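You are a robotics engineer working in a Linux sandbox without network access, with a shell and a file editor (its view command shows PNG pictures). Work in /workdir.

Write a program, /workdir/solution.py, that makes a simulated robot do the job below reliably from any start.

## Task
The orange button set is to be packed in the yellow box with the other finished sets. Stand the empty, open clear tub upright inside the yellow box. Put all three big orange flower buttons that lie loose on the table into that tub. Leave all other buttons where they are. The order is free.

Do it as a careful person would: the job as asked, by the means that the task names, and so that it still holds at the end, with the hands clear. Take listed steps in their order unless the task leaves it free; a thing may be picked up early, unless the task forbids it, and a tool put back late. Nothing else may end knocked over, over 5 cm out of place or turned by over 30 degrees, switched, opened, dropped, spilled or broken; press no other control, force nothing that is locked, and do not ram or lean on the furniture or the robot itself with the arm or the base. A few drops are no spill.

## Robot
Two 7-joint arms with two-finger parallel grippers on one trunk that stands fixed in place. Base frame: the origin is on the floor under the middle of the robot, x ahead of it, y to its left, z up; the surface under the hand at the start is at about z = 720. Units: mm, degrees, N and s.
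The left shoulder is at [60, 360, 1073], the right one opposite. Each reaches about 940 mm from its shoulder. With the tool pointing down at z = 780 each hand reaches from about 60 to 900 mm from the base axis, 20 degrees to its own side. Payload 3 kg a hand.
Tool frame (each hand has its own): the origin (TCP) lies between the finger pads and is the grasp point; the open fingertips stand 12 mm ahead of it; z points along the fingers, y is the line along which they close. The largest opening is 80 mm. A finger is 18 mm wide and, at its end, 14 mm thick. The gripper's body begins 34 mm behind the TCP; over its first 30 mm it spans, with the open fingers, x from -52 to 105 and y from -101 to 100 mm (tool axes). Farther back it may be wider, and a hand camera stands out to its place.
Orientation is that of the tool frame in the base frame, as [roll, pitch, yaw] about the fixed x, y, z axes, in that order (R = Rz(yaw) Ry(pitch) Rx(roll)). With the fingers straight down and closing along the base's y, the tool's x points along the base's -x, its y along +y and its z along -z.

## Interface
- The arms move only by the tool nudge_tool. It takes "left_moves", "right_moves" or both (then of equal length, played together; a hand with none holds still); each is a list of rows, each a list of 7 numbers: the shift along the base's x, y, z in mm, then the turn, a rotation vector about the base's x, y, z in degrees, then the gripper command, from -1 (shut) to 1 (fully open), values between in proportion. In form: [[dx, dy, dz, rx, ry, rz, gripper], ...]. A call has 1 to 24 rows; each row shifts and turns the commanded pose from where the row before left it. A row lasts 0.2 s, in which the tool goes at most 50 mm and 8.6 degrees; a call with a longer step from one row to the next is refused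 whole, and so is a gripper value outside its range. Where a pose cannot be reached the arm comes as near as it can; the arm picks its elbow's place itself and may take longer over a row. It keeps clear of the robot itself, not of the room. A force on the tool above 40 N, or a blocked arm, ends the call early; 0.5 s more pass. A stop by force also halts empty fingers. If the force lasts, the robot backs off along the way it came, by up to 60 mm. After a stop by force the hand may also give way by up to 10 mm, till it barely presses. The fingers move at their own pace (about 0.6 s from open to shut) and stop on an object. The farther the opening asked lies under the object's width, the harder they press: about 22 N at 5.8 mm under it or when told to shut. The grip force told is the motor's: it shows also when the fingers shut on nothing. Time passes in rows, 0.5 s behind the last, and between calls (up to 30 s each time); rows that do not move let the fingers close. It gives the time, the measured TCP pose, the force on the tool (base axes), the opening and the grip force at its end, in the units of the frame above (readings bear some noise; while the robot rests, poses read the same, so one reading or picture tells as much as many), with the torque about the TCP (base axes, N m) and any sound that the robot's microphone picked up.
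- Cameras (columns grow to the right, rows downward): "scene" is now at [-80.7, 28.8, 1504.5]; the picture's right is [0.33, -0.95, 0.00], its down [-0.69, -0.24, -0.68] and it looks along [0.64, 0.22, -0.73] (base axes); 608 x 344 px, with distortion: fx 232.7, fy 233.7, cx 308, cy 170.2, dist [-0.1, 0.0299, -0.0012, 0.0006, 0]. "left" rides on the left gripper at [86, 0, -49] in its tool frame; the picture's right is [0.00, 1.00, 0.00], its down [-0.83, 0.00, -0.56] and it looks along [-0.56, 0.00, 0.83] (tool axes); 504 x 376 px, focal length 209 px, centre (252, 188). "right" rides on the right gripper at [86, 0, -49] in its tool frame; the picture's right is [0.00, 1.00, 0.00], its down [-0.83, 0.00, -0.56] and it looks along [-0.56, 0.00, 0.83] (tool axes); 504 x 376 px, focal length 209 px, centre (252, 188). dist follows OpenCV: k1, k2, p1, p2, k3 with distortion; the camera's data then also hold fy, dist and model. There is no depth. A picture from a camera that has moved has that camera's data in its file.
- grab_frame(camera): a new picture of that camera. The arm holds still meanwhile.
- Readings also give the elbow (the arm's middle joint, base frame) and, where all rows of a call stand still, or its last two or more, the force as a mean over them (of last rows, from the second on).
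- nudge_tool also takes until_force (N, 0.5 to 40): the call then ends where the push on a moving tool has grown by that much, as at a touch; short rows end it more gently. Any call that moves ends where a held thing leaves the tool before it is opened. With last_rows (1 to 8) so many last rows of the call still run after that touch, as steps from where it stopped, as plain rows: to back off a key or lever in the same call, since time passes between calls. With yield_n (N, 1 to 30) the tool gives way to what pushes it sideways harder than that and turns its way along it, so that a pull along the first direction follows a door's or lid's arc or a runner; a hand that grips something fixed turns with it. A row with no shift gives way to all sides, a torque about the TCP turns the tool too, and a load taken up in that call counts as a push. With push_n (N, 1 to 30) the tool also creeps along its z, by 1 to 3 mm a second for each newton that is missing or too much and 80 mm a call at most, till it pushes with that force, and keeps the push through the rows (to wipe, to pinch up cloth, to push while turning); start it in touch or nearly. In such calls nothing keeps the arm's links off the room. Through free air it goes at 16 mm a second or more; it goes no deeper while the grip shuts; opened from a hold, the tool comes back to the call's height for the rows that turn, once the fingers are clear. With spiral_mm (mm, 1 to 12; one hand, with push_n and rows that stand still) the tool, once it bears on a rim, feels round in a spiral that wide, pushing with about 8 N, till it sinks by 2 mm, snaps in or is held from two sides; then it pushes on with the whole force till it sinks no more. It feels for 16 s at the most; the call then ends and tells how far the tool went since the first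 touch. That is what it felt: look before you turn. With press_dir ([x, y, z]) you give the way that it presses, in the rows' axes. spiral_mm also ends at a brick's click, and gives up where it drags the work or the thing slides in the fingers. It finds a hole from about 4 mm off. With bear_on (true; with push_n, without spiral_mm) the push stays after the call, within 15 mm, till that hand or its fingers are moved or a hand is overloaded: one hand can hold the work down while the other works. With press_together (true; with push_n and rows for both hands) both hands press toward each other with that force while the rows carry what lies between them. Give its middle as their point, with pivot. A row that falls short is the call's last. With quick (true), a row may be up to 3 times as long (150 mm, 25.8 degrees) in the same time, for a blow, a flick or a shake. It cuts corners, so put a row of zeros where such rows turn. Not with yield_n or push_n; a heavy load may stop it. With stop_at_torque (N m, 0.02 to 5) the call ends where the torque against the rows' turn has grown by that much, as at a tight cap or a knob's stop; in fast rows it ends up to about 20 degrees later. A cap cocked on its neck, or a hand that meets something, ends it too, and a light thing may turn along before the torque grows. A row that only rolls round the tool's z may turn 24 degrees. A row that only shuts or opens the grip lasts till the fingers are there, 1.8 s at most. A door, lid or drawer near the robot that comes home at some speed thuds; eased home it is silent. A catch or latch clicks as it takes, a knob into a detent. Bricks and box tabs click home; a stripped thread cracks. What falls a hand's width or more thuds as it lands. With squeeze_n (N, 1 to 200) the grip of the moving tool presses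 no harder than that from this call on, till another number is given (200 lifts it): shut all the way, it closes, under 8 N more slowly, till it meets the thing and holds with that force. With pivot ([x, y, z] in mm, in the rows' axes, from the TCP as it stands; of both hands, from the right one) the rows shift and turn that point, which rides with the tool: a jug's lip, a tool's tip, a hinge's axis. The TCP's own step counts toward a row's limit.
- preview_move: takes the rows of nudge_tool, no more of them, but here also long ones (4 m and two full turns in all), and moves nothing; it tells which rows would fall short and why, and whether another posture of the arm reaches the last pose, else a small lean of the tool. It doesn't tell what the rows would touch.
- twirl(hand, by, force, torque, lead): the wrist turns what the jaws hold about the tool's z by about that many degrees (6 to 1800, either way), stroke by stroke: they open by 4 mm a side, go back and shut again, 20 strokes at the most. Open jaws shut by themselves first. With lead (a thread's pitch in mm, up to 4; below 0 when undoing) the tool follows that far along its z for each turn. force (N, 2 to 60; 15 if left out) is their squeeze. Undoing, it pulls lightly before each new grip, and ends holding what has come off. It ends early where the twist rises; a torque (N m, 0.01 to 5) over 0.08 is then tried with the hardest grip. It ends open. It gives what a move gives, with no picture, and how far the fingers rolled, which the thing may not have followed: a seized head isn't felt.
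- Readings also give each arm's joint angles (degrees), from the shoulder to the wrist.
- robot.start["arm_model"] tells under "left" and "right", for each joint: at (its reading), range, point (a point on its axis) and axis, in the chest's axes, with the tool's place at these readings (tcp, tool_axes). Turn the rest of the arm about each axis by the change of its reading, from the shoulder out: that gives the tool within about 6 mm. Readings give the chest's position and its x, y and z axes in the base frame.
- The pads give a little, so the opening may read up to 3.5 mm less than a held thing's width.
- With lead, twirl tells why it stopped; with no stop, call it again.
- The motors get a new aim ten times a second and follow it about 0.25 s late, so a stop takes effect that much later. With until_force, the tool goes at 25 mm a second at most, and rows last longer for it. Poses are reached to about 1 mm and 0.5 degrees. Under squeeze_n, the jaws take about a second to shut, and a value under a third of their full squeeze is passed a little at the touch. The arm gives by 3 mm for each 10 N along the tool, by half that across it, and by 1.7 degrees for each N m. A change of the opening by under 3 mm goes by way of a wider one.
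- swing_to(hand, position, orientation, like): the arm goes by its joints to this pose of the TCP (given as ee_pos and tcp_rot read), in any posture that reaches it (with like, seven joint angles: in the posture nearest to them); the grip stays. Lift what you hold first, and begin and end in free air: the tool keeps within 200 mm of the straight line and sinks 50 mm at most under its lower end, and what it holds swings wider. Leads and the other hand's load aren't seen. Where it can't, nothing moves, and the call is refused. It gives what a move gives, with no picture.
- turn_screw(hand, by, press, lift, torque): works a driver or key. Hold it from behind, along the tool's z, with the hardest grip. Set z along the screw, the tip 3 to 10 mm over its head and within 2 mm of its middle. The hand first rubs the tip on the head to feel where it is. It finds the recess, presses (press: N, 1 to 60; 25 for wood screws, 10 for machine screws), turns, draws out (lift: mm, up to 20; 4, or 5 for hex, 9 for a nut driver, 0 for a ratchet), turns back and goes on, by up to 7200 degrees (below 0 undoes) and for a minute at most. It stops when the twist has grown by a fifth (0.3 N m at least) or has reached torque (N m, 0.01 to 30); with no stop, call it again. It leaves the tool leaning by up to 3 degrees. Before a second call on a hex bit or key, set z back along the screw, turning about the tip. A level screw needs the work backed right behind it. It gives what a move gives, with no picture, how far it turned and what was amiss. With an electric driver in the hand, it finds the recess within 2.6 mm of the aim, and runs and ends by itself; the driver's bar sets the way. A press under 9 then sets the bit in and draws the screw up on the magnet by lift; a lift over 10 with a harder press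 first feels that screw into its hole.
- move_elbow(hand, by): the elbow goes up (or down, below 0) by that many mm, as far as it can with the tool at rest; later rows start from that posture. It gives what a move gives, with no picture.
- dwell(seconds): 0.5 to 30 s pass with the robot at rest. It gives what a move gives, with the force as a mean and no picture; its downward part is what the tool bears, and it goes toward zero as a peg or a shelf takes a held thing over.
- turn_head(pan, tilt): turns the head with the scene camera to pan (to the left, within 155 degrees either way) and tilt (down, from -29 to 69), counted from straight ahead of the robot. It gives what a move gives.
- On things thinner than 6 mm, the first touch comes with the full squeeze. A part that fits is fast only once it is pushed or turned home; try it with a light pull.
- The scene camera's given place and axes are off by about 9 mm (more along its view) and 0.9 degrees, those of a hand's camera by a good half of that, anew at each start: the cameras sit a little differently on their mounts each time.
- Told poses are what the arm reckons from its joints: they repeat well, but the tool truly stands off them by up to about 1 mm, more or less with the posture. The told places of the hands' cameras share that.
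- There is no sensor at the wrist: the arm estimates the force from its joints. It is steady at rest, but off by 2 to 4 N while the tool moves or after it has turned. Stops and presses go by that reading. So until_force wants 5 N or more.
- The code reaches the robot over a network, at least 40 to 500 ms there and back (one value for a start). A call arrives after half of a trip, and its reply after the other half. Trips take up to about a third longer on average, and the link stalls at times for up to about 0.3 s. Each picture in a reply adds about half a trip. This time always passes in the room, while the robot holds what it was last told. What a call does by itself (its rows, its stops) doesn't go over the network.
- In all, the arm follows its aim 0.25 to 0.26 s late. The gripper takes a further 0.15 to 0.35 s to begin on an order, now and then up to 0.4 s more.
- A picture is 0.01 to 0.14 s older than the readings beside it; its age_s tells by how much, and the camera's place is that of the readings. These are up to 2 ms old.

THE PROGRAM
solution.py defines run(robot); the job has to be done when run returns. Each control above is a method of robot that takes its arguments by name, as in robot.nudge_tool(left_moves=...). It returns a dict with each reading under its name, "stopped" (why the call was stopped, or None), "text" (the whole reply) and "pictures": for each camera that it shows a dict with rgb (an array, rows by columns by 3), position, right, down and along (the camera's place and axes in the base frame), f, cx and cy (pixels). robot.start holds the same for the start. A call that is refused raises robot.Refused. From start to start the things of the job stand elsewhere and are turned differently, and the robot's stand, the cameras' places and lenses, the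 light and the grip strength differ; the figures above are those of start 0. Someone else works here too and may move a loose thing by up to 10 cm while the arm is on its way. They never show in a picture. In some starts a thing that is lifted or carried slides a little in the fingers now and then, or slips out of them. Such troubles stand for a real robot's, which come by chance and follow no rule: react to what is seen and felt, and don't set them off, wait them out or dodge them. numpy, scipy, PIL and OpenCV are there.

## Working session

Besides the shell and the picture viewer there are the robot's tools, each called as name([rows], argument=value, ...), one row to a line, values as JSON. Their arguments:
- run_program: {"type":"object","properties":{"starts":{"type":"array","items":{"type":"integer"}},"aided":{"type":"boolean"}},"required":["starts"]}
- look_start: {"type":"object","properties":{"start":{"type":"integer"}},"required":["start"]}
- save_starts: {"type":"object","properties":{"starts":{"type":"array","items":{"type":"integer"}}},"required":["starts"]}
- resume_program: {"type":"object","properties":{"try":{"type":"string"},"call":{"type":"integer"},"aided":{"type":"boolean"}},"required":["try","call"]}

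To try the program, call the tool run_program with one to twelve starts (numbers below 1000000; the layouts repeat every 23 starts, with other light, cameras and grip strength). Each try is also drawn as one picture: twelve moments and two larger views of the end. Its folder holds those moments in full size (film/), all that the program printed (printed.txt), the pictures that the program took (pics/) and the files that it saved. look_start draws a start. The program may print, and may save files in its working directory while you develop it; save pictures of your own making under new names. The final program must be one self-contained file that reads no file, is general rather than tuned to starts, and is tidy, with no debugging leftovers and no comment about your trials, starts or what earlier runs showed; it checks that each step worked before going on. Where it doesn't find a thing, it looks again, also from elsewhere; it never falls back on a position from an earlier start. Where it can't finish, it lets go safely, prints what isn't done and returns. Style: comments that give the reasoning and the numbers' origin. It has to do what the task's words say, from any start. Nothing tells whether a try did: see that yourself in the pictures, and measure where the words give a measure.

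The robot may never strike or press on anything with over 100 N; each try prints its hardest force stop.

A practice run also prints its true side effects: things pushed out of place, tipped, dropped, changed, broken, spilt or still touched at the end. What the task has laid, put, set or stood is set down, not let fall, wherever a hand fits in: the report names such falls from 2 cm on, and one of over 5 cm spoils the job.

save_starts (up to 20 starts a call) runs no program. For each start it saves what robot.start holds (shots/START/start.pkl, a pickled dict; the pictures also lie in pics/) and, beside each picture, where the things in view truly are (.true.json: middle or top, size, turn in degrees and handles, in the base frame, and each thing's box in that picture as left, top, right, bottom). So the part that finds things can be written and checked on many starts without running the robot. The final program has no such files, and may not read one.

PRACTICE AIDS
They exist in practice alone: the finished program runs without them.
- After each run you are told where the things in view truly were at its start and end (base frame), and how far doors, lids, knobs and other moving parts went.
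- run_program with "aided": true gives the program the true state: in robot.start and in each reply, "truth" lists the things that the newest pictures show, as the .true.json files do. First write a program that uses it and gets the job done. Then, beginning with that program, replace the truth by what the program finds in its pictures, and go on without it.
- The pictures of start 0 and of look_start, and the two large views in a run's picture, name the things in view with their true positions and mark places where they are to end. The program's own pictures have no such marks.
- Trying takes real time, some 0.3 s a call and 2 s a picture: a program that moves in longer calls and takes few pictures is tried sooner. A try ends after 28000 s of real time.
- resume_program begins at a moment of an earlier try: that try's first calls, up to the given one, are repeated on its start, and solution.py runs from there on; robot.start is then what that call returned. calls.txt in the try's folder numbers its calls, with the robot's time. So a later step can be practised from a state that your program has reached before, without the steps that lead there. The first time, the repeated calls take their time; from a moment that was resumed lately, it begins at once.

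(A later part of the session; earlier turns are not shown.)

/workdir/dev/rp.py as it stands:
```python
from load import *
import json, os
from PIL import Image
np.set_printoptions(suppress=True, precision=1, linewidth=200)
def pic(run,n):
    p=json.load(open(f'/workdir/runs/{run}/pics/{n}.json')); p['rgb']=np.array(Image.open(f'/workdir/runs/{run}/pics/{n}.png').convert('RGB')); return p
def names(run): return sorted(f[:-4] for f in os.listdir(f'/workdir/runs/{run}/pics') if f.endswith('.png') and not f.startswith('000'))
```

```bash
cd /workdir/dev; cat t_cal2.py; cat ds.py | head -40; nproc
```

```text
import sys
from t_cal import *
G=pickle.load(open('/tmp/2_calib.pkl','rb')); rng=np.random.default_rng(0)
for scale,move in ((1,0),(1.6,0),(1,1),(1.6,1)):
    R=[]
    for s in [s for s in sorted(S) if len(S[s])>4]:
        for rep in range(6):
            V,M=mk(s); M['left'][:]=G[s][4:10]; M['right'][:]=G[s][10:]
            if move:
                O=[p for v in V for sp,p in v.placed_spots() if sp.orange and sp.crowd<.2]; o=O[rng.integers(len(O))]; k=rng.integers(1,8); d=unit(rng.uniform(0,360))*rng.uniform(5,100)
                for v in V[k:]: v.spots=[sp._replace(pixel=v.project(p+d)) if np.linalg.norm(p-o)<8 else sp for sp,p in v.placed_spots()]
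            E={k:rng.normal(size=6)*[3.3,3,5.5,.32,.32,.32]*scale for k in M}; C=[v.camera() for v in V]
            test=[]
            for v,(pl,ax) in zip(V,C):
                px=np.array([[252,130],[150,80],[350,200.]]); test.append((px,v.on_plane(px,722)))
            for v,(pl,ax) in zip(V,C):
                e=E[v.side]; v.told_axes=ax@cv2.Rodrigues(np.radians(e[3:]))[0].T; v.told_place=pl-v.told_axes@e[:3]
            for k in M: M[k][:]=0
            m=calibrate(V,M); err=max(np.linalg.norm(v.on_plane(px,722)-p,axis=1).max() for v,(px,p) in list(zip(V,test))[4:])
            R.append((s,m,err,max(np.abs(M[k]/MOUNT_SPREAD).max() for k in M)))
    R=np.array(R); bad=R[:,2]>3
    print(scale,move,'n',len(R),'err>3',bad.sum(),'err>6',(R[:,2]>6).sum(),'unflagged(m<2)',(bad&(R[:,1]<2)).sum(),'false alarm',(~bad&(R[:,1]>2)).sum(),'p50/p95',np.percentile(R[:,2],[50,95]))
    if len(sys.argv)>2: print(R[bad][:12])
from rp import *
def truth(start):
    out={}
    for f in glob.glob(f'/workdir/shots/{start%23}/pics/*.true.json'):
        d=json.load(open(f)); d=d if isinstance(d,list) else d.get('things',d)
        for t in d:
            if 'centre' in t and t['name']=='sorting tub': out['tub']=np.r_[t['centre'][:2],720,t['yaw']+90,0,0]
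            if 'centre' in t and t['name'].startswith('20 mm'): out.setdefault('b',set()).add(tuple(t['centre'][:2]))
    return out
def runs():
    seen={}
    for d in sorted(os.listdir('/workdir/runs')):
        if int(d[:3])<14 or not os.path.isdir(f'/workdir/runs/{d}/pics'): continue
        N=names(d)
        if len(N)<10: continue
        H=[round(json.load(open(f'/workdir/runs/{d}/pics/{n}.json'))['position'][2]-720) for n in N]
        if abs(H[0]-400)>3 or abs(H[1]-340)>3: continue
        k=4
        while k+1<len(H) and abs(H[k]-210)<3 and abs(H[k+1]-210)<3: k+=2
        e=k
        while e<len(H) and H[e]>190: e+=1
        seen[int(d.split('start')[1])]=(d,N[:k],N[k:e],N[e:],H)
    return seen
if __name__=='__main__':
    R=runs(); print(len(R))
    for s,(d,c,t,r,H) in sorted(R.items()): print(s,d,len(c),len(t),len(r),end=' | ')
2
```

```bash
cd /workdir; cmp solution.py backup/v052.py && echo same; wc -l solution.py; ls; ls dev
```

```text
same
1361 solution.py
__pycache__
backup
dev
pics
runs
shots
solution.py
src
start0
a.png
b.png
build.sh
cnt.pkl
collect.py
ds.py
ed.py
exp1.py
exp_place.py
geo.py
last.py
lib0.py
load.py
m0.png
m1.png
m2.png
mk.sh
mkspots.py
ml.py
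mont.py
mounts.pkl
mp.py
nt.sh
pile.py
rp.py
show.py
spots.pkl
summ.py
t_11516.py
t_4604.py
t_808.py
t_9209.py
t_9212.py
t_bare.py
t_blind.py
t_box.py
t_cal.py
t_cal2.py
t_carry.py
t_cnt.py
t_cnt2.py
t_edge.py
t_edge2.py
t_expo.py
t_false.py
t_half.py
t_half2.py
t_half3.py
t_inbox.py
t_lean.py
t_look.py
t_mix.py
t_out.py
t_plan.py
t_prof.py
t_scene.py
t_shots.py
t_spots.py
t_steep.py
t_touch.py
t_way.py
t_x.py
x_way.py
z.png
z.py
```

```bash
cd /workdir; sed -n 1,420p solution.py
```

```text
"""Pack the three big orange flower buttons into the clear tub and stand the tub in the yellow box.

The buttons go in first, while the tub stands on the table: the box is 82 mm deep and too narrow
for the hand, and the fingers reach only 46 mm beyond the hand's body. Everything is found with the
hand cameras and looked at again just before it is touched, since things may be moved meanwhile.
After any trouble the hands are freed, the table is surveyed anew and the work goes on from there.
Lengths are in mm and angles in degrees, in the base frame unless said otherwise.
"""
import functools
import itertools
from collections import namedtuple

import cv2
import numpy as np
from scipy.optimize import least_squares
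from scipy.spatial.transform import Rotation

# The robot, from its data sheet.
STRAIGHT_DOWN = np.diag([-1.0, 1.0, -1.0])
CAMERA_PLACE = np.array([86.0, 0.0, -49.0])
CAMERA_AXES = np.array([[0.0, 1.0, 0.0], [-0.828, 0.0, -0.561], [-0.561, 0.0, 0.828]]).T
CAMERA_SLANT = 34.0                                        # between the camera's view and the fingers
MOUNT_SPREAD = np.array([4.0, 4.0, 8.0, 0.7, 0.7, 0.7])    # how far a hand camera may sit off
SHOULDER = np.array([60.0, 360.0, 1073.0])
FINGERTIP = 12.0                                           # ahead of the TCP
FULLY_OPEN = 80.0
# The wrist lies about 230 behind the TCP. It gets 790 from the shoulder, and the elbow is folded
# shut once it is within 300 of the shoulder's upright; the last joint turns 164 either way. The
# limits here keep a reserve for small corrections.
WRIST_BEHIND, MOST_STRETCH, LEAST_RADIUS, MOST_TWIST = 230.0, 780.0, 335.0, 145.0
OTHER_ARM = 240.0             # half a hand and half a shoulder, with room: no nearer to the other shoulder

# The workplace.
TABLE = 720.0
WORK_LOW, WORK_HIGH = np.array([120.0, -640.0]), np.array([900.0, 400.0])   # what the arms can reach
BUTTONS = 3
BUTTON_Z = TABLE + 2.0        # what a camera sees of a button 3 thick
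BUTTON_AREA = 215.0           # a big flower from above, 18 to 19 over its petals
ORANGE_HUE = (0.15, 0.65)     # (green - blue) / (red - blue): pink is below 0, the box's yellow near 0.8
LOOSE_CROWD = 0.2
PILE = TABLE + 17.0           # the bags of finished sets in the box, with a tub's weight on them

# Rings are length, width, corner radius and height over the foot. The clear tubs show their rims,
# the empty one also the ring it stands on, as faint grey lines; the box's rim is the border of its
# yellow. `faintest` is the least edge that counts, as a share of white per pixel.
Shape = namedtuple("Shape", "rings yellow faintest")
TUB = Shape([(110.0, 80.0, 15.0, 40.0), (88.0, 58.0, 9.5, 1.0)], False, 0.005)
STOCK = Shape([(146.0, 94.0, 15.0, 48.0)], False, 0.005)      # the tub of mixed buttons
BOX = Shape([(222.0, 134.0, 25.0, 81.0)], True, 0.016)
# Places on the tub's floor (along, across): over a button's width apart, with room for the fingers.
SLOTS = np.array([[-8.0, -15.0, 0.0], [-8.0, 15.0, 0.0], [9.0, 0.0, 0.0]])
CLEAR_MATCH = 0.65            # a whole outline scores 0.7 to 0.95, two or three chance lines up to 0.6
PAIR_MATCH = 0.58             # in two views from different places, chance lines seldom agree
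FAINT_MATCH = 0.45            # enough to confirm a known pose, where chance scores about 0.3


# ---------------------------------------------------------------- geometry

def unit(deg):
    """Level unit vector at this heading."""
    return np.array([np.cos(np.radians(deg)), np.sin(np.radians(deg)), 0.0])


def fold(deg, period=360.0):
    """The angle brought into -period/2 .. period/2."""
    return (deg + period / 2) % period - period / 2


@functools.lru_cache(maxsize=None)
def rounded_rect(length, width, radius, z, spacing=4.0):
    """Points and tangents round a level rounded rectangle whose length lies along x."""
    a, b = length / 2 - radius, width / 2 - radius
    corners = [(a, b), (-a, b), (-a, -b), (a, -b)]
    points, tangents = [], []
    for k, (cx, cy) in enumerate(corners):
        n = max(2, round(np.pi / 2 * radius / spacing))
        for t in 90 * k + 90 * (np.arange(n) + 0.5) / n:
            points.append([cx, cy, z] + radius * unit(t))
            tangents.append(unit(t + 90))
        side = np.array([*np.subtract(corners[(k + 1) % 4], (cx, cy)), 0.0])
        n = max(1, round(np.linalg.norm(side) / spacing))
        for s in (np.arange(n) + 0.5) / n:
            points.append([cx, cy, z] + radius * unit(90 * k + 90) + s * side)
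            tangents.append(unit(90 * k + 180))
    return np.array(points), np.array(tangents)


def outside_by(points, pose, shape, ring=0):
    """Level distance of points from a ring (the rim) of the shape at pose; below 0 inside it."""
    length, width, radius, _ = shape.rings[ring]
    d = np.asarray(points)[..., :2] - pose[:2]
    u = np.abs(d @ unit(pose[3])[:2]) - (length / 2 - radius)
    v = np.abs(d @ unit(pose[3] + 90)[:2]) - (width / 2 - radius)
    return np.hypot(np.maximum(u, 0), np.maximum(v, 0)) + np.minimum(np.maximum(u, v), 0) - radius


def thing_axes(poses):
    """Axes of a tub or box. Its pose: foot's middle x, y, z, heading of its length, pitch, roll."""
    return Rotation.from_euler("ZYX", np.asarray(poses)[..., 3:6], degrees=True).as_matrix()


def tilt_of(pose):
    return float(np.degrees(np.arccos(min(1.0, thing_axes(pose)[2, 2]))))


def frame(place, axes):
    return np.block([[axes, np.reshape(place, (3, 1))], [np.zeros(3), 1.0]])


def thing_frame(pose):
    return frame(pose[:3], thing_axes(pose))


def tool_frame(pose):
    """A tool's pose: the TCP's x, y, z, then the heading ahead of its camera, pitch and roll.

    With no pitch and roll the fingers point straight down; pitch lifts the camera's side.
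    """
    turn = Rotation.from_euler("ZYX", [-pose[3], pose[4], pose[5]], degrees=True).as_matrix()
    return frame(pose[:3], STRAIGHT_DOWN @ turn)


def carried(matrix, points):
    """Points given in a frame, in the base frame."""
    return np.asarray(points, float) @ matrix[:3, :3].T + matrix[:3, 3]


def raised(pose, height):
    return pose + np.array([0, 0, height, 0, 0, 0])


def block(*ranges):
    """Points at most 8 apart that fill a block with these x, y and z ranges."""
    axes = [np.linspace(low, high, 1 + int(np.ceil((high - low) / 8))) for low, high in ranges]
    return np.array(list(itertools.product(*axes)))


# ---------------------------------------------------------------- pictures

def blur(image, sigma):
    return cv2.GaussianBlur(image, (0, 0), sigma)


def edge_field(image, sigma, faintest):
    """Edge direction as a doubled-angle vector of length 0 (nothing) to 1 (a clear edge).

    The clear tub shows as faint light or dark lines, so neither an edge's sign nor its strength
    counts, once it stands out from the grain (twice the median) and from `faintest`. The lines are
    2 to 3 pixels wide, and so outlast the smoothing that takes out most of the grain.
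    """
    image = np.atleast_3d(blur(image, 1.15))
    gy, gx = np.gradient(image, axis=(0, 1))
    xx, yy, xy = (blur((a * b).mean(2), sigma) for a, b in ((gx, gx), (gy, gy), (gx, gy)))
    floor = max(2 * np.median(xx + yy), faintest ** 2)
    return np.dstack([xx - yy, 2 * xy]) / (xx + yy + floor)[..., None]


class View:
    """One picture of a hand camera. `mount` is that camera's shared correction (mm, degrees)."""

    def __init__(self, picture, mount, opening):
        self.mount = mount
        self.told_place = np.array(picture["position"], float)
        self.told_axes = np.array([picture["right"], picture["down"], picture["along"]], float).T
        self.f, self.centre = picture["f"], np.array([picture["cx"], picture["cy"]], float)
        rgb = np.asarray(picture["rgb"], np.float32)
        self.free = self._free_of_fingers(rgb.shape[:2], opening)
        # Table and floor are grey, so the brighter, nearly colourless pixels give the white point.
        pixels = rgb[self.free][::7]
        level = pixels.mean(1)
        grey = (np.ptp(pixels, axis=1) < 0.28 * level) & (level > np.percentile(level, 35))
        self.rgb = rgb / np.median(pixels[grey] if grey.sum() > 200 else pixels, axis=0).clip(10)
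        r, g, b = cv2.split(self.rgb)
        self.yellow = (np.minimum(r, g) - b) / (np.maximum(r, g) + 0.1)
        self._fields = {}
        self.spots = find_spots(self, BUTTON_Z)

    def _free_of_fingers(self, shape, opening):
        """Pixels that are sure not to show the hand itself, with 5 mm to spare for the mount."""
        own = np.zeros(shape, np.uint8)
        for side in (-1, 1):
            corners = [[x, side * (opening / 2 + y), z] for x in (-13, 13)
                       for y, z in ((-5, 16), (18, 16), (-5, -40), (36, -40))]
            q = (np.array(corners) - CAMERA_PLACE) @ CAMERA_AXES
            uv = self.centre + self.f * q[:, :2] / q[:, 2:]
            cv2.fillConvexPoly(own, cv2.convexHull(uv.astype(np.int32)), 1)
        own[-30:] = 1
        return own == 0

    def camera(self):
        turn = cv2.Rodrigues(np.radians(self.mount[3:]))[0]
        return self.told_place + self.told_axes @ self.mount[:3], self.told_axes @ turn

    def project(self, points):
        """Pixels of base-frame points; those behind the camera land far outside the picture."""
        place, axes = self.camera()
        q = (np.asarray(points, float) - place) @ axes
        return self.centre + self.f * q[..., :2] / np.maximum(q[..., 2:], 1.0)

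    def on_plane(self, pixels, z):
        place, axes = self.camera()
        q = (np.asarray(pixels, float) - self.centre) / self.f
        rays = q @ axes[:, :2].T + axes[:, 2]
        return place + rays * (z - place[2]) / np.minimum(rays[..., 2:], -1e-3)

    def placed_spots(self):
        return [(spot, self.on_plane(spot.pixel, BUTTON_Z)) for spot in self.spots]

    def sample(self, image, pixels):
        """The image at these pixels (rows x columns x 2); 0 outside the picture."""
        return cv2.remap(image, pixels.astype(np.float32), None, cv2.INTER_LINEAR)

    def sees(self, points):
        pixels = self.project(points)
        inside = self.sample(self.free.astype(np.float32), pixels.reshape(-1, *pixels.shape[-2:]))
        return inside.reshape(pixels.shape[:-1]) > 0.99

    def behind(self, points, pose, shape):
        """Whether the line of sight to the points passes through the tub or box at pose."""
        pixels = self.project(points)
        heights = pose[2] + np.linspace(0, shape.rings[0][3], 3)
        return np.any([outside_by(self.on_plane(pixels, z), pose, shape) < 3 for z in heights], axis=0)

    def edges(self, shape, points, tangents, reach):
        """How well edges in the picture run along these tangents, -1 to 1; 0 where unseen.

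        reach, in mm at the points, is how far off an edge may lie and still count.
        """
        distance = np.median(np.linalg.norm(points.reshape(-1, 3)[::11] - self.told_place, axis=1))
        sigma = max(0.7, 2 ** (round(2 * np.log2(reach * self.f / distance)) / 2))
        if (shape.yellow, sigma) not in self._fields:
            field = edge_field(self.yellow if shape.yellow else self.rgb, sigma, shape.faintest)
            self._fields[shape.yellow, sigma] = (field * self.free[..., None]).astype(np.float32)
        pixels = self.project(points)
        field = self.sample(self._fields[shape.yellow, sigma], pixels)
        dx, dy = np.moveaxis(self.project(points + tangents) - pixels, -1, 0)
        return (field[..., 0] * (dy * dy - dx * dx) - 2 * field[..., 1] * dx * dy) / (dx * dx + dy * dy + 1e-9)


def plane_grid(low, high, step, z):
    """Points of a level plane: rows run along x, columns along y."""
    x, y = np.meshgrid(np.arange(low[0], high[0], step), np.arange(low[1], high[1], step), indexing="ij")
    return np.dstack([x, y, np.full_like(x, z, dtype=float)])


# ---------------------------------------------------------------- buttons

Spot = namedtuple("Spot", "pixel size orange crowd")


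def find_spots(view, z):
    """Button-sized coloured spots, placed on the plane z.

    size is the diameter of a disc of the same area. crowd is the share of coloured or dark pixels
    13 to 28 mm from the middle: small for a loose button, large in a heap or in the yellow box.
    """
    r, g, b = cv2.split(view.rgb)
    redness = (r - np.minimum(g, b)) / (r + 0.15)
    seeds = (redness > 0.3) & (r - g > 0.3 * (r - b)) & (r > 0.3)
    seeds = cv2.morphologyEx(seeds.astype(np.uint8), cv2.MORPH_CLOSE, np.ones((3, 3), np.uint8))
    count, labels, stats, middles = cv2.connectedComponentsWithStats(seeds)
    spots = []
    for k in range(1, count):
        place = view.on_plane(middles[k], z)
        if stats[k, 4] < 5 or not (WORK_LOW < place[:2]).all() or not (place[:2] < WORK_HIGH).all():
            continue
        # Seen from above at 0.5 mm a cell, the spot keeps its true shape and size.
        grid = plane_grid(place - 30, place + 30, 0.5, z)
        pixels = view.project(grid)
        radius = np.linalg.norm(grid - place, axis=2)
        free = view.sample(view.free.astype(np.float32), pixels) > 0.99
        if not free[radius < 11].all():
            continue
        patch = view.sample(view.rgb, pixels)
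        red = patch[..., 0] - patch[..., 1:].min(2)
        # Half the peak is where a blurred edge truly lies; the hull fills in the glints.
        core = (red > 0.5 * np.percentile(red[radius < 6], 80)) & (radius < 13)
        if core.sum() < 20:
            continue
        hull = cv2.moments(cv2.convexHull(np.argwhere(core).astype(np.int32)))
        if hull["m00"] < 20:
            continue
        middle = grid[0, 0] + 0.5 * np.array([hull["m10"], hull["m01"], 0.0]) / hull["m00"]
        mean = patch[core].mean(0)
        hue = (mean[1] - mean[2]) / max(mean[0] - mean[2], 1e-3)
        ring = patch[(radius > 13) & (radius < 28) & free]
        colour = np.ptp(ring, axis=1) / (ring.max(1) + 0.15)
        crowd = float(np.mean((colour > 0.22) | (ring.max(1) < 0.4))) if len(ring) else 1.0
        # A button's saturation is about 0.75, that of a blot on printed cloth under 0.5. Through the
        # tub's wall a button pales as much, but then it has bare table round it.
        vivid = np.percentile((red / (patch[..., 0] + 0.15))[radius < 8], 90) > 0.55
        orange = ORANGE_HUE[0] < hue < ORANGE_HUE[1] and (vivid or crowd < 0.05)
        spots.append(Spot(view.project(middle), np.sqrt(hull["m00"] / np.pi), orange, crowd))
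    return spots


def calibrate(views, mounts):
    """Correct the hand cameras' mounts, in place, till all views agree on where the buttons lie.

    Two spots are paired where neither has another partner within a gate, which narrows as the mounts
    improve. Gates and errors count in degrees of view, as a far spot seen aslant may be off by more
    than the gap to its neighbour. The robust loss drops buttons that were moved meanwhile.
    Returns the mismatch left, in mm, of the hand that agrees less well.
    """
    hands = list(mounts)
    spots = [[s for s in view.spots if s.crowd < LOOSE_CROWD and s.size > 8] for view in views]
    pixels = np.array([s.pixel for row in spots for s in row]).reshape(-1, 2)
    orange = np.array([s.orange for row in spots for s in row])
    owner = np.array([k for k, row in enumerate(spots) for _ in row], int)

    def places(values):
        for hand, value in zip(hands, values.reshape(-1, 6)):
            mounts[hand][:] = value
        return np.vstack([v.on_plane(pixels[owner == k], BUTTON_Z) for k, v in enumerate(views)])

    def residuals(values, a, b):
        found = places(values)
        # A spot's middle is good to about 0.15 degrees, half a pixel.
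        errors = (found[a] - found[b])[:, :2] / (0.15 * lever[a, b, None])
        return np.r_[errors.ravel(), values / spread]

    values, spread = np.zeros(6 * len(hands)), np.tile(MOUNT_SPREAD, len(hands))
    rays = places(values) - np.array([view.told_place for view in views])[owner]
    per_degree = np.radians(1) * (rays ** 2).sum(1) / -rays[:, 2]
    lever = np.hypot(per_degree[:, None], per_degree[None])
    alike, together = orange[:, None] == orange[None], owner[:, None] == owner[None]
    for gate in (3.5, 1.5, 0.7):
        found = places(values)
        apart = np.linalg.norm(found[:, None] - found[None], axis=2)
        near = (apart < gate * lever) & alike & ~together
        alone = near & (near.astype(int) @ together == 1)
        a, b = np.nonzero(np.triu(alone & alone.T))
        if len(a) >= 4:
            values = least_squares(residuals, values, args=(a, b), loss="cauchy", f_scale=2 * gate).x
    found = places(values)
    # No camera sits that far off, so the spots were paired wrongly.
    if len(a) < 4 or np.abs(values / spread).max() > 3.5:
        return np.inf
    apart = np.where(alike & ~together, np.linalg.norm(found[:, None] - found[None], axis=2), np.inf).min(1)
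    own = [np.array([view.mount is mounts[hand] for view in views])[owner] for hand in hands]
    return max(float(np.median(apart[mine])) if mine.any() else np.inf for mine in own)


# ---------------------------------------------------------------- tub and box

Fit = namedtuple("Fit", "pose score")


def outline(shape, poses):
    """Points and tangents of the shape's rings at each of the poses."""
    points, tangents = map(np.vstack, zip(*(rounded_rect(*ring) for ring in shape.rings)))
    poses = np.atleast_2d(poses)
    axes = thing_axes(poses).transpose(0, 2, 1)
    return poses[:, None, :3] + points @ axes, tangents @ axes


def refine(shape, views, pose, free=(0, 1, 3), reaches=(4.0, 2.0, 1.0)):
    """Climb from pose to the best match, changing only the pose's free entries.

    The score is the mean edge match of the outline's visible part; it is 0 unless the views
    together show at least half of one outline.
    """
    pose = np.array(pose, float)
    # One degree moves the tub's ends by about one millimetre, so the steps are alike in both.
    moves = np.zeros((3 ** len(free), 6))
    moves[:, list(free)] = list(itertools.product((0, -1, 1), repeat=len(free)))
    moves = moves[np.count_nonzero(moves, axis=1) <= 3]
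    for reach in reaches:
        for step in (reach / 2, reach / 5):
            for _ in range(12):
                points, tangents = outline(shape, pose + step * moves)
                seen = [view.sees(points[0]) for view in views]
                if np.sum(seen) < points.shape[1] / 2:
                    return Fit(pose, 0.0)
                scores = sum(view.edges(shape, points, tangents, reach) @ part
                             for view, part in zip(views, seen) if part.any()) / np.sum(seen)
                best = int(np.argmax(scores))
                if best == 0:
                    break
                pose = pose + step * moves[best]
    return Fit(pose, float(scores[best]))


def search(shape, views, z, low, high, count=6, step=3.0):
    """The best matches of the shape, standing level with its foot at z, between low and high.

    The edges of all views are laid onto each ring's plane, where trying every place at one
    heading is a single correlation.
    """
    margin = shape.rings[0][0] / 2 + 15
    half = int(margin / step)
    layers = []
    for ring in shape.rings:
        grid = plane_grid(np.subtract(low, margin), np.add(high, margin), step, z + ring[3])
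        # The matches along 0 and 45 degrees are the two parts of the doubled-angle vector.
        parts = [sum(view.edges(shape, grid, unit(t), step) for view in views) for t in (0, 45)]
        seen = sum(view.sees(grid) for view in views)
        layers.append((rounded_rect(*ring), (np.dstack(parts) / np.maximum(seen, 1)[..., None]).astype(np.float32)))
    headings = np.arange(0.0, 180.0, 6.0)
    scores = np.zeros((len(headings), *grid.shape[:2]), np.float32)
    for score, heading in zip(scores, headings):
        axes = thing_axes([0, 0, 0, heading, 0, 0])
        for (points, tangents), layer in layers:
            i, j = np.round((points @ axes.T)[:, :2] / step).astype(int).T + half
            angle = 2 * np.arctan2(*(tangents @ axes.T)[:, 1::-1].T)
            for part, weights in enumerate((np.cos(angle), np.sin(angle))):
                kernel = np.zeros((2 * half + 1, 2 * half + 1), np.float32)
                np.add.at(kernel, (i, j), weights)
                score += cv2.filter2D(layer[..., part], -1, kernel, borderType=cv2.BORDER_CONSTANT)
    scores, grid = scores[:, half:-half, half:-half], grid[half:-half, half:-half]
    best, fits = scores.max(0), []
    for _ in range(count):
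        i, j = np.unravel_index(np.argmax(best), best.shape)
        fits.append(refine(shape, views, [*grid[i, j, :2], z, headings[np.argmax(scores[:, i, j])], 0, 0]))
        best[np.linalg.norm(grid - grid[i, j], axis=2) < 20] = -np.inf
    return sorted(fits, key=lambda fit: -fit.score)


def find_stock(views, box):
    """The tub of mixed buttons: the rim round the most speckled patch outside the box, or None."""
```

```bash
cd /workdir; sed -n 420,860p solution.py
```

```text
    """The tub of mixed buttons: the rim round the most speckled patch outside the box, or None."""
    grid = plane_grid(WORK_LOW, WORK_HIGH, 2.0, TABLE + 8)
    speckle = np.zeros(grid.shape[:2])
    for view in views:
        patch = view.sample(view.rgb, view.project(grid))
        # A heap varies by over a tenth of white from button to button nearly everywhere, while
        # a cloth's edge or a few loose buttons do so on a small share of the same area.
        varied = blur(np.abs(patch - blur(patch, 2.5)).max(2), 1.5) > 0.1
        speckle = np.maximum(speckle, blur(1.0 * (varied & view.sees(grid) & ~view.behind(grid, box, BOX)), 12))
    middle = grid[np.unravel_index(np.argmax(speckle), speckle.shape)][:2]
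    if speckle.max() < 0.55:
        return None
    return search(STOCK, views, TABLE, middle - 40, middle + 40, count=2)[0].pose


def orange_on_floor(view, tub, margin=4.0):
    """Points of the tub's floor and a margin (its own frame, 0.5 apart), and which a button covers."""
    grid = plane_grid((-60, -45), (60, 45), 0.5, 4.0)
    r, g, b = cv2.split(view.sample(view.rgb, view.project(carried(thing_frame(tub), grid))))
    floor = outside_by(grid, np.zeros(6), TUB, ring=1) < margin
    hue = (g - b) / np.maximum(r - b, 1e-3)
    red = (r - b) * (floor & (ORANGE_HUE[0] < hue) & (hue < ORANGE_HUE[1]))
    # What shines through the floor from the box is under half as saturated as a button (0.75).
    orange = ((red > 0.5 * np.percentile(red[floor], 99)) & (red > 0.35 * (r + 0.15))).astype(np.uint8)
    # Closing gaps of 5 mm fills in the glints and the thread holes.
    return grid, cv2.morphologyEx(orange, cv2.MORPH_CLOSE, cv2.getStructuringElement(cv2.MORPH_ELLIPSE, (11, 11)))


def count_buttons(views, tub, before):
    """How many big flowers are in the tub. It goes by area, as they may touch each other.

    One that leans on the wall shows only a part of its area, and so may one on the table just
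    outside. Such parts count, from 0.15 up, only as far as they keep the count as it was before.
    """
    def areas(view, margin):
        covered = orange_on_floor(view, tub, margin)[1]
        contours = cv2.findContours(covered, cv2.RETR_EXTERNAL, cv2.CHAIN_APPROX_SIMPLE)[0]
        return np.array([0.25 * cv2.contourArea(contour) / BUTTON_AREA for contour in contours])

    flat = np.round(areas(views[0], 4.0)).sum()
    with_leaning = max(np.ceil(areas(view, 15.0) - 0.15).sum() for view in views)
    return int(max(flat, min(before, with_leaning)))


def free_slot(view, tub):
    """The slot, in the tub's frame, where one more button would cover least of the others."""
    grid, orange = orange_on_floor(view, tub)
    # The tub looks the same both ways round, so the slots count both ways too. Under 5 square mm
    # (20 cells) is noise, and then their order decides.
    return min([*SLOTS[:2], *-SLOTS[:2], SLOTS[2], -SLOTS[2]],
               key=lambda slot: max(20, orange[np.linalg.norm((grid - slot)[..., :2], axis=2) < 11].sum()))


def high_side(views, box):
    """Towards which long wall the bags in the box are piled higher: 1 for the left one, else -1.

    The bags overlap like shingles and stand highest to the left of the line from the pink set at
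    one end of the pile to the green set at the other.
    """
    inside = plane_grid((-80, -40), (80, 40), 2.0, PILE - TABLE - 5)
    slope = 0.0
    for view in views:
        points = carried(thing_frame(box), inside)
        r, g, _ = cv2.split(view.sample(view.rgb, view.project(points)))
        greenness = (g - r) / (g + r + 0.1)
        slope += np.sum((greenness - np.median(greenness)) * inside[..., 0] * view.sees(points))
    return 1.0 if slope > 0 else -1.0


def clutter(views, place, radius):
    """Table points round place, and how much each differs from the bare table (0 to 1).

    Of the views that show most of that patch, the nearest is taken.
    """
    grid = plane_grid(place[:2] - radius, place[:2] + radius, 1.5, BUTTON_Z)
    view = max(views, key=lambda v: v.sees(grid).mean() - np.linalg.norm(v.told_place - place) / 2000)
    patch, seen = view.sample(view.rgb, view.project(grid)), view.sees(grid)
    if not seen.any():
        return grid, np.ones(seen.shape)
    odd = np.abs(patch - np.median(patch[seen], axis=0)).max(2)
    return grid, np.where(seen, np.clip((odd - 0.02) / 0.25, 0, 1), 0.1)


# ---------------------------------------------------------------- arms

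class Trouble(Exception):
    """A step did not work out."""


# The gripper's body in the tool frame: its face and sides over the 30 mm that the data sheet
# gives, and a ring 8 mm wider for what lies behind, up to the height of the box's rim.
BODY = np.vstack([block((-52, 105), (-101, 101), (-34, -34))]
                 + [block((x, x), (-101 - w, 101 + w), (z, z)) for z, w in ((-50, 0), (-64, 0), (-85, 8))
                    for x in (-52 - w, 105 + w)]
                 + [block((-52 - w, 105 + w), (y, y), (z, z)) for z, w in ((-50, 0), (-64, 0), (-85, 8))
                    for y in (-101 - w, 101 + w)])


def fingers(opening):
    """The fingers in the tool frame: 18 wide, 14 thick at their ends and spreading behind them."""
    half = opening / 2 + 14
    return np.vstack([block((-9, 9), (-half, half), (FINGERTIP, FINGERTIP)),
                      block((-9, 9), (-half - 12, half + 12), (-20, -20))])


def rim_height(pose, shape):
    length, width, _, height = shape.rings[0]
    return pose[2] + height + np.abs(np.sin(np.radians(pose[4:]))) @ [length / 2, width / 2]


def clearance(points, solids):
    """The least room between points and the table or the solids, given as (pose, shape)."""
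    return min([points[:, 2].min() - TABLE]
               + [np.maximum(outside_by(points, *solid), points[:, 2] - rim_height(*solid)).min()
                  for solid in solids])


def meets_wall(points, solids):
    """Whether any point is at a solid's wall, which stands from its rim to 9 inside it, or within 2."""
    return any(((np.abs(outside_by(points, *solid) + 4.5) < 6.5) & (points[:, 2] < rim_height(*solid) + 2)).any()
               for solid in solids)


class Hand:
    """One arm with its gripper and camera. Poses are those of tool_frame."""

    def __init__(self, robot, side):
        self.robot, self.side = robot, side
        self.sign = 1 if side == "left" else -1
        self.shoulder = SHOULDER * [1, self.sign, 1]
        # High and far to its own side, a resting hand leaves the whole table to the other.
        self.rest = np.array([460.0, 480.0 * self.sign, 1000.0, 0.0, 0.0, 0.0])
        self.mount = np.zeros(6)
        # Glare whitens up to a fifth of a picture. Much more, and the table itself is pure white,
        # on which the clear tub doesn't show and orange turns yellow.
        self.blind = np.mean(np.min(robot.start["pictures"][side]["rgb"], axis=2) > 252) > 0.35
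        self.opening = FULLY_OPEN
        self.load = None    # points of the held thing, in the tool frame
        self._read(robot.start)

    def _read(self, reply):
        axes = Rotation.from_euler("xyz", reply[self.side + "_tcp_rot"], degrees=True).as_matrix()
        self.pose = self.pose_of(frame(reply[self.side + "_ee_pos"], axes))
        self.width, self.joints = reply[self.side + "_gripper_width"], reply[self.side + "_joint angles"]

    def _order(self, control, **arguments):
        """Call a control that moves this arm. Returns why it stopped, or an empty string."""
        try:
            reply = control(**arguments)
        except self.robot.Refused as refusal:
            raise Trouble(f"a move of the {self.side} hand was refused: {refusal}") from refusal
        self._read(reply)
        return reply["stopped"] or ""

    def resting(self):
        return np.linalg.norm(self.pose[:3] - self.rest[:3]) < 20

    def radius(self, place):
        return np.linalg.norm(place[:2] - self.shoulder[:2])

    def bearing(self, place):
        return np.degrees(np.arctan2(place[1] - self.shoulder[1], place[0] - self.shoulder[0]))

    def twist(self, pose):
        """The last joint's angle from the middle of its range, which lies 45 inward of the bearing."""
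        return pose[3] - self.bearing(pose) + 45 * self.sign

    def stretch(self, pose):
        return np.linalg.norm(carried(tool_frame(pose), [0, 0, -WRIST_BEHIND]) - self.shoulder)

    def suits(self, pose, slack=0.0):
        """Whether the arm reaches the pose; slack spends some of the limits' reserve."""
        wrist = carried(tool_frame(pose), [0, 0, -WRIST_BEHIND])
        return max(abs(self.twist(pose)) - MOST_TWIST, self.stretch(pose) - MOST_STRETCH,
                   LEAST_RADIUS - self.radius(wrist), OTHER_ARM - self.radius(wrist * [1, -1, 1])) < slack

    def pose_of(self, matrix):
        """The pose of a tool frame, with its heading wound so that the last joint can follow."""
        yaw, pitch, roll = Rotation.from_matrix(STRAIGHT_DOWN @ matrix[:3, :3]).as_euler("ZYX", degrees=True)
        pose = np.array([*matrix[:3, 3], -yaw, pitch, roll])
        pose[3] += fold(self.twist(pose)) - self.twist(pose)
        return pose

    def camera_pose(self, place, yaw, pitch):
        matrix = tool_frame([0, 0, 0, yaw, pitch, 0])
        matrix[:3, 3] = place - carried(matrix, CAMERA_PLACE)
        return self.pose_of(matrix)

    def view_pose(self, target, height, yaw, pitch):
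        """A pose that has target in the picture's upper middle, clear of the fingers.

        Less pitch draws the arm in, so it is given up where the arm would not reach; too near the
        shoulder, the camera moves out a little.
        """
        for pitch in np.arange(pitch, -21, -5.0):
            behind = height * np.tan(np.radians(CAMERA_SLANT - pitch - 8))
            pose = self.camera_pose([*target[:2], TABLE + height] - behind * unit(yaw), yaw, pitch)
            if self.stretch(pose) < MOST_STRETCH - 15:
                break
        wrist = carried(tool_frame(pose), [0, 0, -WRIST_BEHIND])
        pose[:3] += max(0.0, LEAST_RADIUS + 10 - self.radius(wrist)) * unit(self.bearing(wrist))
        return pose

    def _rows(self, path, stride):
        """Rows from the measured pose through the path, with the pose that each should end at."""
        poses = [self.pose]
        for goal in path:
            change = goal - poses[-1]
            count = max(1, np.linalg.norm(change[:3]) / stride, np.abs(change[3:]).sum() / 8.5)
            poses.extend(np.linspace(poses[-1], goal, int(np.ceil(count)) + 1)[1:])
        rows = []
        for a, b in zip(poses, poses[1:]):
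            rotation = Rotation.from_matrix(tool_frame(b)[:3, :3] @ tool_frame(a)[:3, :3].T)
            row = [*(b - a)[:3], *rotation.as_rotvec(degrees=True), 2 * self.opening / FULLY_OPEN - 1]
            rows.append([float(value) for value in row])
        return rows, poses[1:]

    def move(self, *path, stride=49.0, **options):
        """Go through the poses in straight lines. Returns whether a touch (until_force) ended it."""
        rows, poses = self._rows(path, stride)
        for first in range(0, len(rows), 24):
            stopped = self._order(self.robot.nudge_tool, **{self.side + "_moves": rows[first:first + 24]}, **options)
            # The thinnest load, the tub's wall, holds the fingers 2 apart.
            if self.load is not None and (self.width < 1.0 or "left the tool" in stopped):
                self.load = None
                raise Trouble(f"the {self.side} hand lost what it held")
            if "left the tool" in stopped:
                # The robot may tell of a loss one call after the fingers showed it.
                return self.move(*poses[first:], stride=stride, **options)
            if stopped and "until_force" in options:
                return True
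            if stopped or np.linalg.norm(self.pose[:3] - poses[first:first + 24][-1][:3]) > 6:
                raise Trouble(f"the {self.side} hand did not get there: {stopped or 'out of reach'}")
        return False

    def _arc(self, goal, stride):
        """Poses a row apart to goal, on a curve round the shoulder that neither folds nor winds the arm."""
        a, b = (np.r_[self.radius(pose), self.bearing(pose), pose[2:]] for pose in (self.pose, goal))
        length = np.linalg.norm((b - a)[:3] * [1, np.radians(max(a[0], b[0])), 1])
        way = np.linspace(a, b, 2 + int(max(length / stride, np.abs(b - a)[3:].sum() / 8.2)))
        way[:, :2] = [self.shoulder[:2] + radius * unit(bearing)[:2] for radius, bearing in way[:, :2]]
        return way

    def travel(self, goal, solids):
        """Go to goal, or to above it: the way is lifted where the hand or its load nears a solid."""
        way = self._arc(goal, 47.0 if self.load is None else 32.0)
        own = np.vstack([BODY, fingers(self.opening)] + ([] if self.load is None else [self.load]))
        least = way[:, 2].copy()
        for k, pose in enumerate(way):
            points = carried(tool_frame(pose), own)
            for solid in solids:
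                # 35 covers what the hand sweeps between two rows.
                near = outside_by(points, *solid) < 35
                if near.any():
                    least[k] = max(least[k], pose[2] + rim_height(*solid) + 7 - points[near, 2].min())
        # Rise a row early and sink a row late, and don't dip between two solids.
        lifted = np.where(least > way[:, 2], least, 0.0)
        least = np.max([least, np.r_[lifted[1:], 0], np.r_[0, lifted[:-1]]], axis=0)
        way[:, 2] = np.minimum(np.maximum.accumulate(least), np.maximum.accumulate(least[::-1])[::-1])
        way = [*way[int(way[0, 2] < self.pose[2] + 1):], raised(way[-1], max(goal[2], lifted[-1]) - way[-1, 2])]
        self.move(*way)

    def retire(self, solids):
        """Go to the rest, and there swing the arm back into its plain posture if it has left it."""
        try:
            self.travel(self.rest, solids)
        except Trouble:
            # A swing may dip by 50, so it needs free air under the hand.
            if self.pose[2] < TABLE + 100:
                raise
        if not self.resting() or max(abs(self.joints[2]), abs(self.joints[4])) > 40:
            turn = self.sign * self.bearing(self.rest)
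            self._order(self.robot.swing_to, hand=self.side, position=self.rest[:3].tolist(),
                        orientation=[180, 0, 180], like=[-turn, -20.0, 0.0, 150.0, 0.0, 50.0, -turn])

    def feel_to(self, goal, slow):
        """Go straight to goal or to a touch, the last `slow` mm at 5 mm/s so that a touch is gentle.

        The force reading is off by up to 4 N in motion, hence 7 N. Returns how far short it ended.
        """
        length = np.linalg.norm(goal[:3] - self.pose[:3])
        near = goal + (self.pose - goal) * min(1.0, slow / max(length, 1e-6))
        self.move(*np.linspace(near, goal, int(slow) + 1), stride=5.0, until_force=7.0)
        return np.linalg.norm(goal[:3] - self.pose[:3])

    def grip(self, opening, **options):
        """Set the fingers with the arm at rest; the second row lets them settle."""
        self.opening, self.load = opening, None
        row = [0.0] * 6 + [2 * opening / FULLY_OPEN - 1]
        self._order(self.robot.nudge_tool, **{self.side + "_moves": [row, row]}, **options)

    def look(self):
        picture = self.robot.grab_frame(camera=self.side)["pictures"][self.side]
        return View(picture, self.mount, self.width)


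# ---------------------------------------------------------------- the job

# Survey poses: hand, camera's place, heading, pitch. The first set covers the work area from above
# with overlap; the second is for what the first has missed, and looks from other sides.
SURVEY = [("left", (370, 130, 1120), 0, 24), ("left", (570, 140, 1060), 0, 15),
          ("right", (370, -240, 1120), 0, 24), ("right", (570, -270, 1060), 0, 15)]
SECOND_SURVEY = [("right", (330, -400, 1020), 60, 20), ("right", (520, -130, 1020), 50, 15),
                 ("right", (640, -400, 1040), -20, 10), ("left", (330, 200, 1020), -70, 20),
                 ("left", (470, 0, 1020), -10, 10), ("left", (640, 280, 1040), -70, 10)]

BUTTON_OPENING = 36.0     # 9 to spare on either side, yet narrow enough to pass between neighbours
WALL_OPENING = 26.0       # 12 to spare on either side of the tub's wall
WALL_INSET, WALL_SLANT = 3.0, 9.0    # the wall stands this far inside the rim's edge, and leans outward
# Centred, the tub would rock on the pile's ridge; 13 towards the high side it straddles the ridge
# and still keeps 7 from the box's wall.
PILE_SHIFT = 13.0
MOST_TROUBLES = 14        # four things to carry, each with a few tries
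UPRIGHT = 8.0             # as level as a tub can be relied on to stand on bags of buttons

Pick = namedtuple("Pick", "cost hand pose")


def tub_grip(wall, flip, depth, lean):
    """The tool's frame in the tub's, pinching the middle of a wall in line with its slant.

    Held so, the tub hangs level. wall is the heading that the wall faces, flip (1 or -1) the way
    round of the hand, depth how far the TCP is under the rim, and lean a turn in the wall's plane.
    """
    length, width, _, height = TUB.rings[0]
    out, up = unit(wall), np.array([0.0, 0.0, 1.0])
    sin, cos = np.sin(np.radians(WALL_SLANT)), np.cos(np.radians(WALL_SLANT))
    y, z = flip * (cos * out - sin * up), -sin * out - cos * up
    place = ((width if wall % 180 else length) / 2 - WALL_INSET) * out + height * up + depth * z
    axes = np.array([np.cross(y, z), y, z]).T
    return frame(place, axes @ Rotation.from_euler("y", lean, degrees=True).as_matrix())


def backed_off(pose, distance):
    return np.r_[carried(tool_frame(pose), [0, 0, -distance]), pose[3:]]


def has_moved(before, after, by):
    return np.linalg.norm(after[:2] - before[:2]) > by or abs(fold(after[3] - before[3], 180)) > by


class Job:
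    def __init__(self, robot):
        self.hands = {side: Hand(robot, side) for side in ("left", "right")}
        # Whose camera looks for each hand: its own, unless that is washed out.
        self.eyes = {side: self.hands[other if self.hands[side].blind else side]
                     for side, other in itertools.permutations(self.hands)}
        self.box = self.stock = self.tub = None
        self.mismatch = np.inf  # how far the calibrated cameras disagree on a button's place
        self.views = []         # the latest survey
        self.thorough = False   # whether the survey looks from more sides
        self.loose = []         # places of the big orange buttons on the table
        self.packed = 0         # buttons last counted in the tub
        self.slot = SLOTS[0]    # where in the tub the next one goes
        self.misses = []        # poses of the grasps and looks that failed
        self.grip = None        # the tool's frame in the tub's, while a hand holds the tub
        self.uphill = None      # level direction to the high side of the pile in the box
        self.set_down = False   # whether the tub was last set down in the box, rather than dropped
        self.placings = self.shifts = 0

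    # ------------------------------------------------------------ moving about

    def solids(self, tub=True):
        things = [(self.box, BOX), (self.stock, STOCK), (self.tub if tub and self.grip is None else None, TUB)]
        return [thing for thing in things if thing[0] is not None]

    def missed(self, pose):
        """How often a try at a pose like this one has failed."""
        return sum(np.linalg.norm(miss[:2] - pose[:2]) < 15 and abs(fold(miss[3] - pose[3], 180)) < 30
                   for miss in self.misses)

    def in_box(self, pose):
        return outside_by(pose, self.box, BOX) < -25 and pose[2] < PILE + 35

    def at_box(self, pose):
        """Whether a tub at pose is in the box or on its rim; beside it, its middle is 30 away."""
        return outside_by(pose, self.box, BOX) < 20

    def go(self, hand, goal):
        """Travel with one hand, after sending the other to its rest."""
        for other in self.hands.values():
            if other is not hand and not other.resting():
                other.retire(self.solids())
        hand.travel(goal, self.solids())

    def look_from(self, hand, pose):
        """A picture from there. Wide open, empty fingers hide least."""
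        if hand.load is None:
            hand.opening = FULLY_OPEN
        self.go(hand, pose)
        return hand.look()

    def approach(self, hand, pose, target):
        """Go to pose, and give a picture of target from there or, for a blind hand, from just before."""
        eye = self.eyes[hand.side]
        if eye is not hand:
            view = self.look_from(eye, eye.view_pose(target, 220, eye.bearing(target), 20))
        self.go(hand, pose)
        return hand.look() if eye is hand else view

    def hands_for(self, place):
        """The hands, best first. They work at ease 400 to 560 from the shoulder; a change costs time."""
        return sorted(self.hands.values(), key=lambda hand: max(
            0, 3 * (hand.radius(place) - 560), 400 - hand.radius(place)) + 100 * hand.resting())

    # ------------------------------------------------------------ finding things

    def take_views(self, poses):
        views = []
        for side, place, yaw, pitch in poses:
            eye, place = self.eyes[side], np.array(place, float)
            # In place of a blind hand the other looks across at what lies ahead of that camera.
            pose = (eye.camera_pose(place, yaw, pitch) if eye.side == side
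                    else eye.view_pose(place + 60 * unit(yaw), 300, eye.bearing(place), pitch))
            if eye.side == side or eye.suits(pose):
                views.append(self.look_from(eye, pose))
        return views

    def calibrate_cameras(self):
        """Add two close views per hand of one loose button, 80 degrees apart, and fit the mounts.

        The close views tell a camera's shift from its turn, which the survey alone cannot.
        """
        mounts = {eye.side: eye.mount for eye in self.eyes.values()}
        for mount in mounts.values():
            mount[:] = 0.0
        marks = [place for view in self.views for spot, place in view.placed_spots()
                 if spot.crowd < LOOSE_CROWD / 2 and 10 < spot.size < 20
                 and np.linalg.norm(place - view.told_place) < 520]
        views = list(self.views)
        for hand in (self.hands[side] for side in reversed(mounts)):
            tried = []
            for mark in sorted(marks, key=lambda place: abs(hand.radius(place) - 500)):
                poses = [hand.view_pose(mark, 210, hand.bearing(mark) + turn, pitch)
                         for turn, pitch in ((-40, 0), (40, 30))]
                if (len(tried) == 3 or any(np.linalg.norm(mark - other) < 25 for other in tried)
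                        or not all(hand.suits(pose) for pose in poses)):
                    continue
                tried.append(mark)
                pair = [self.look_from(hand, pose) for pose in poses]
                views += pair
```

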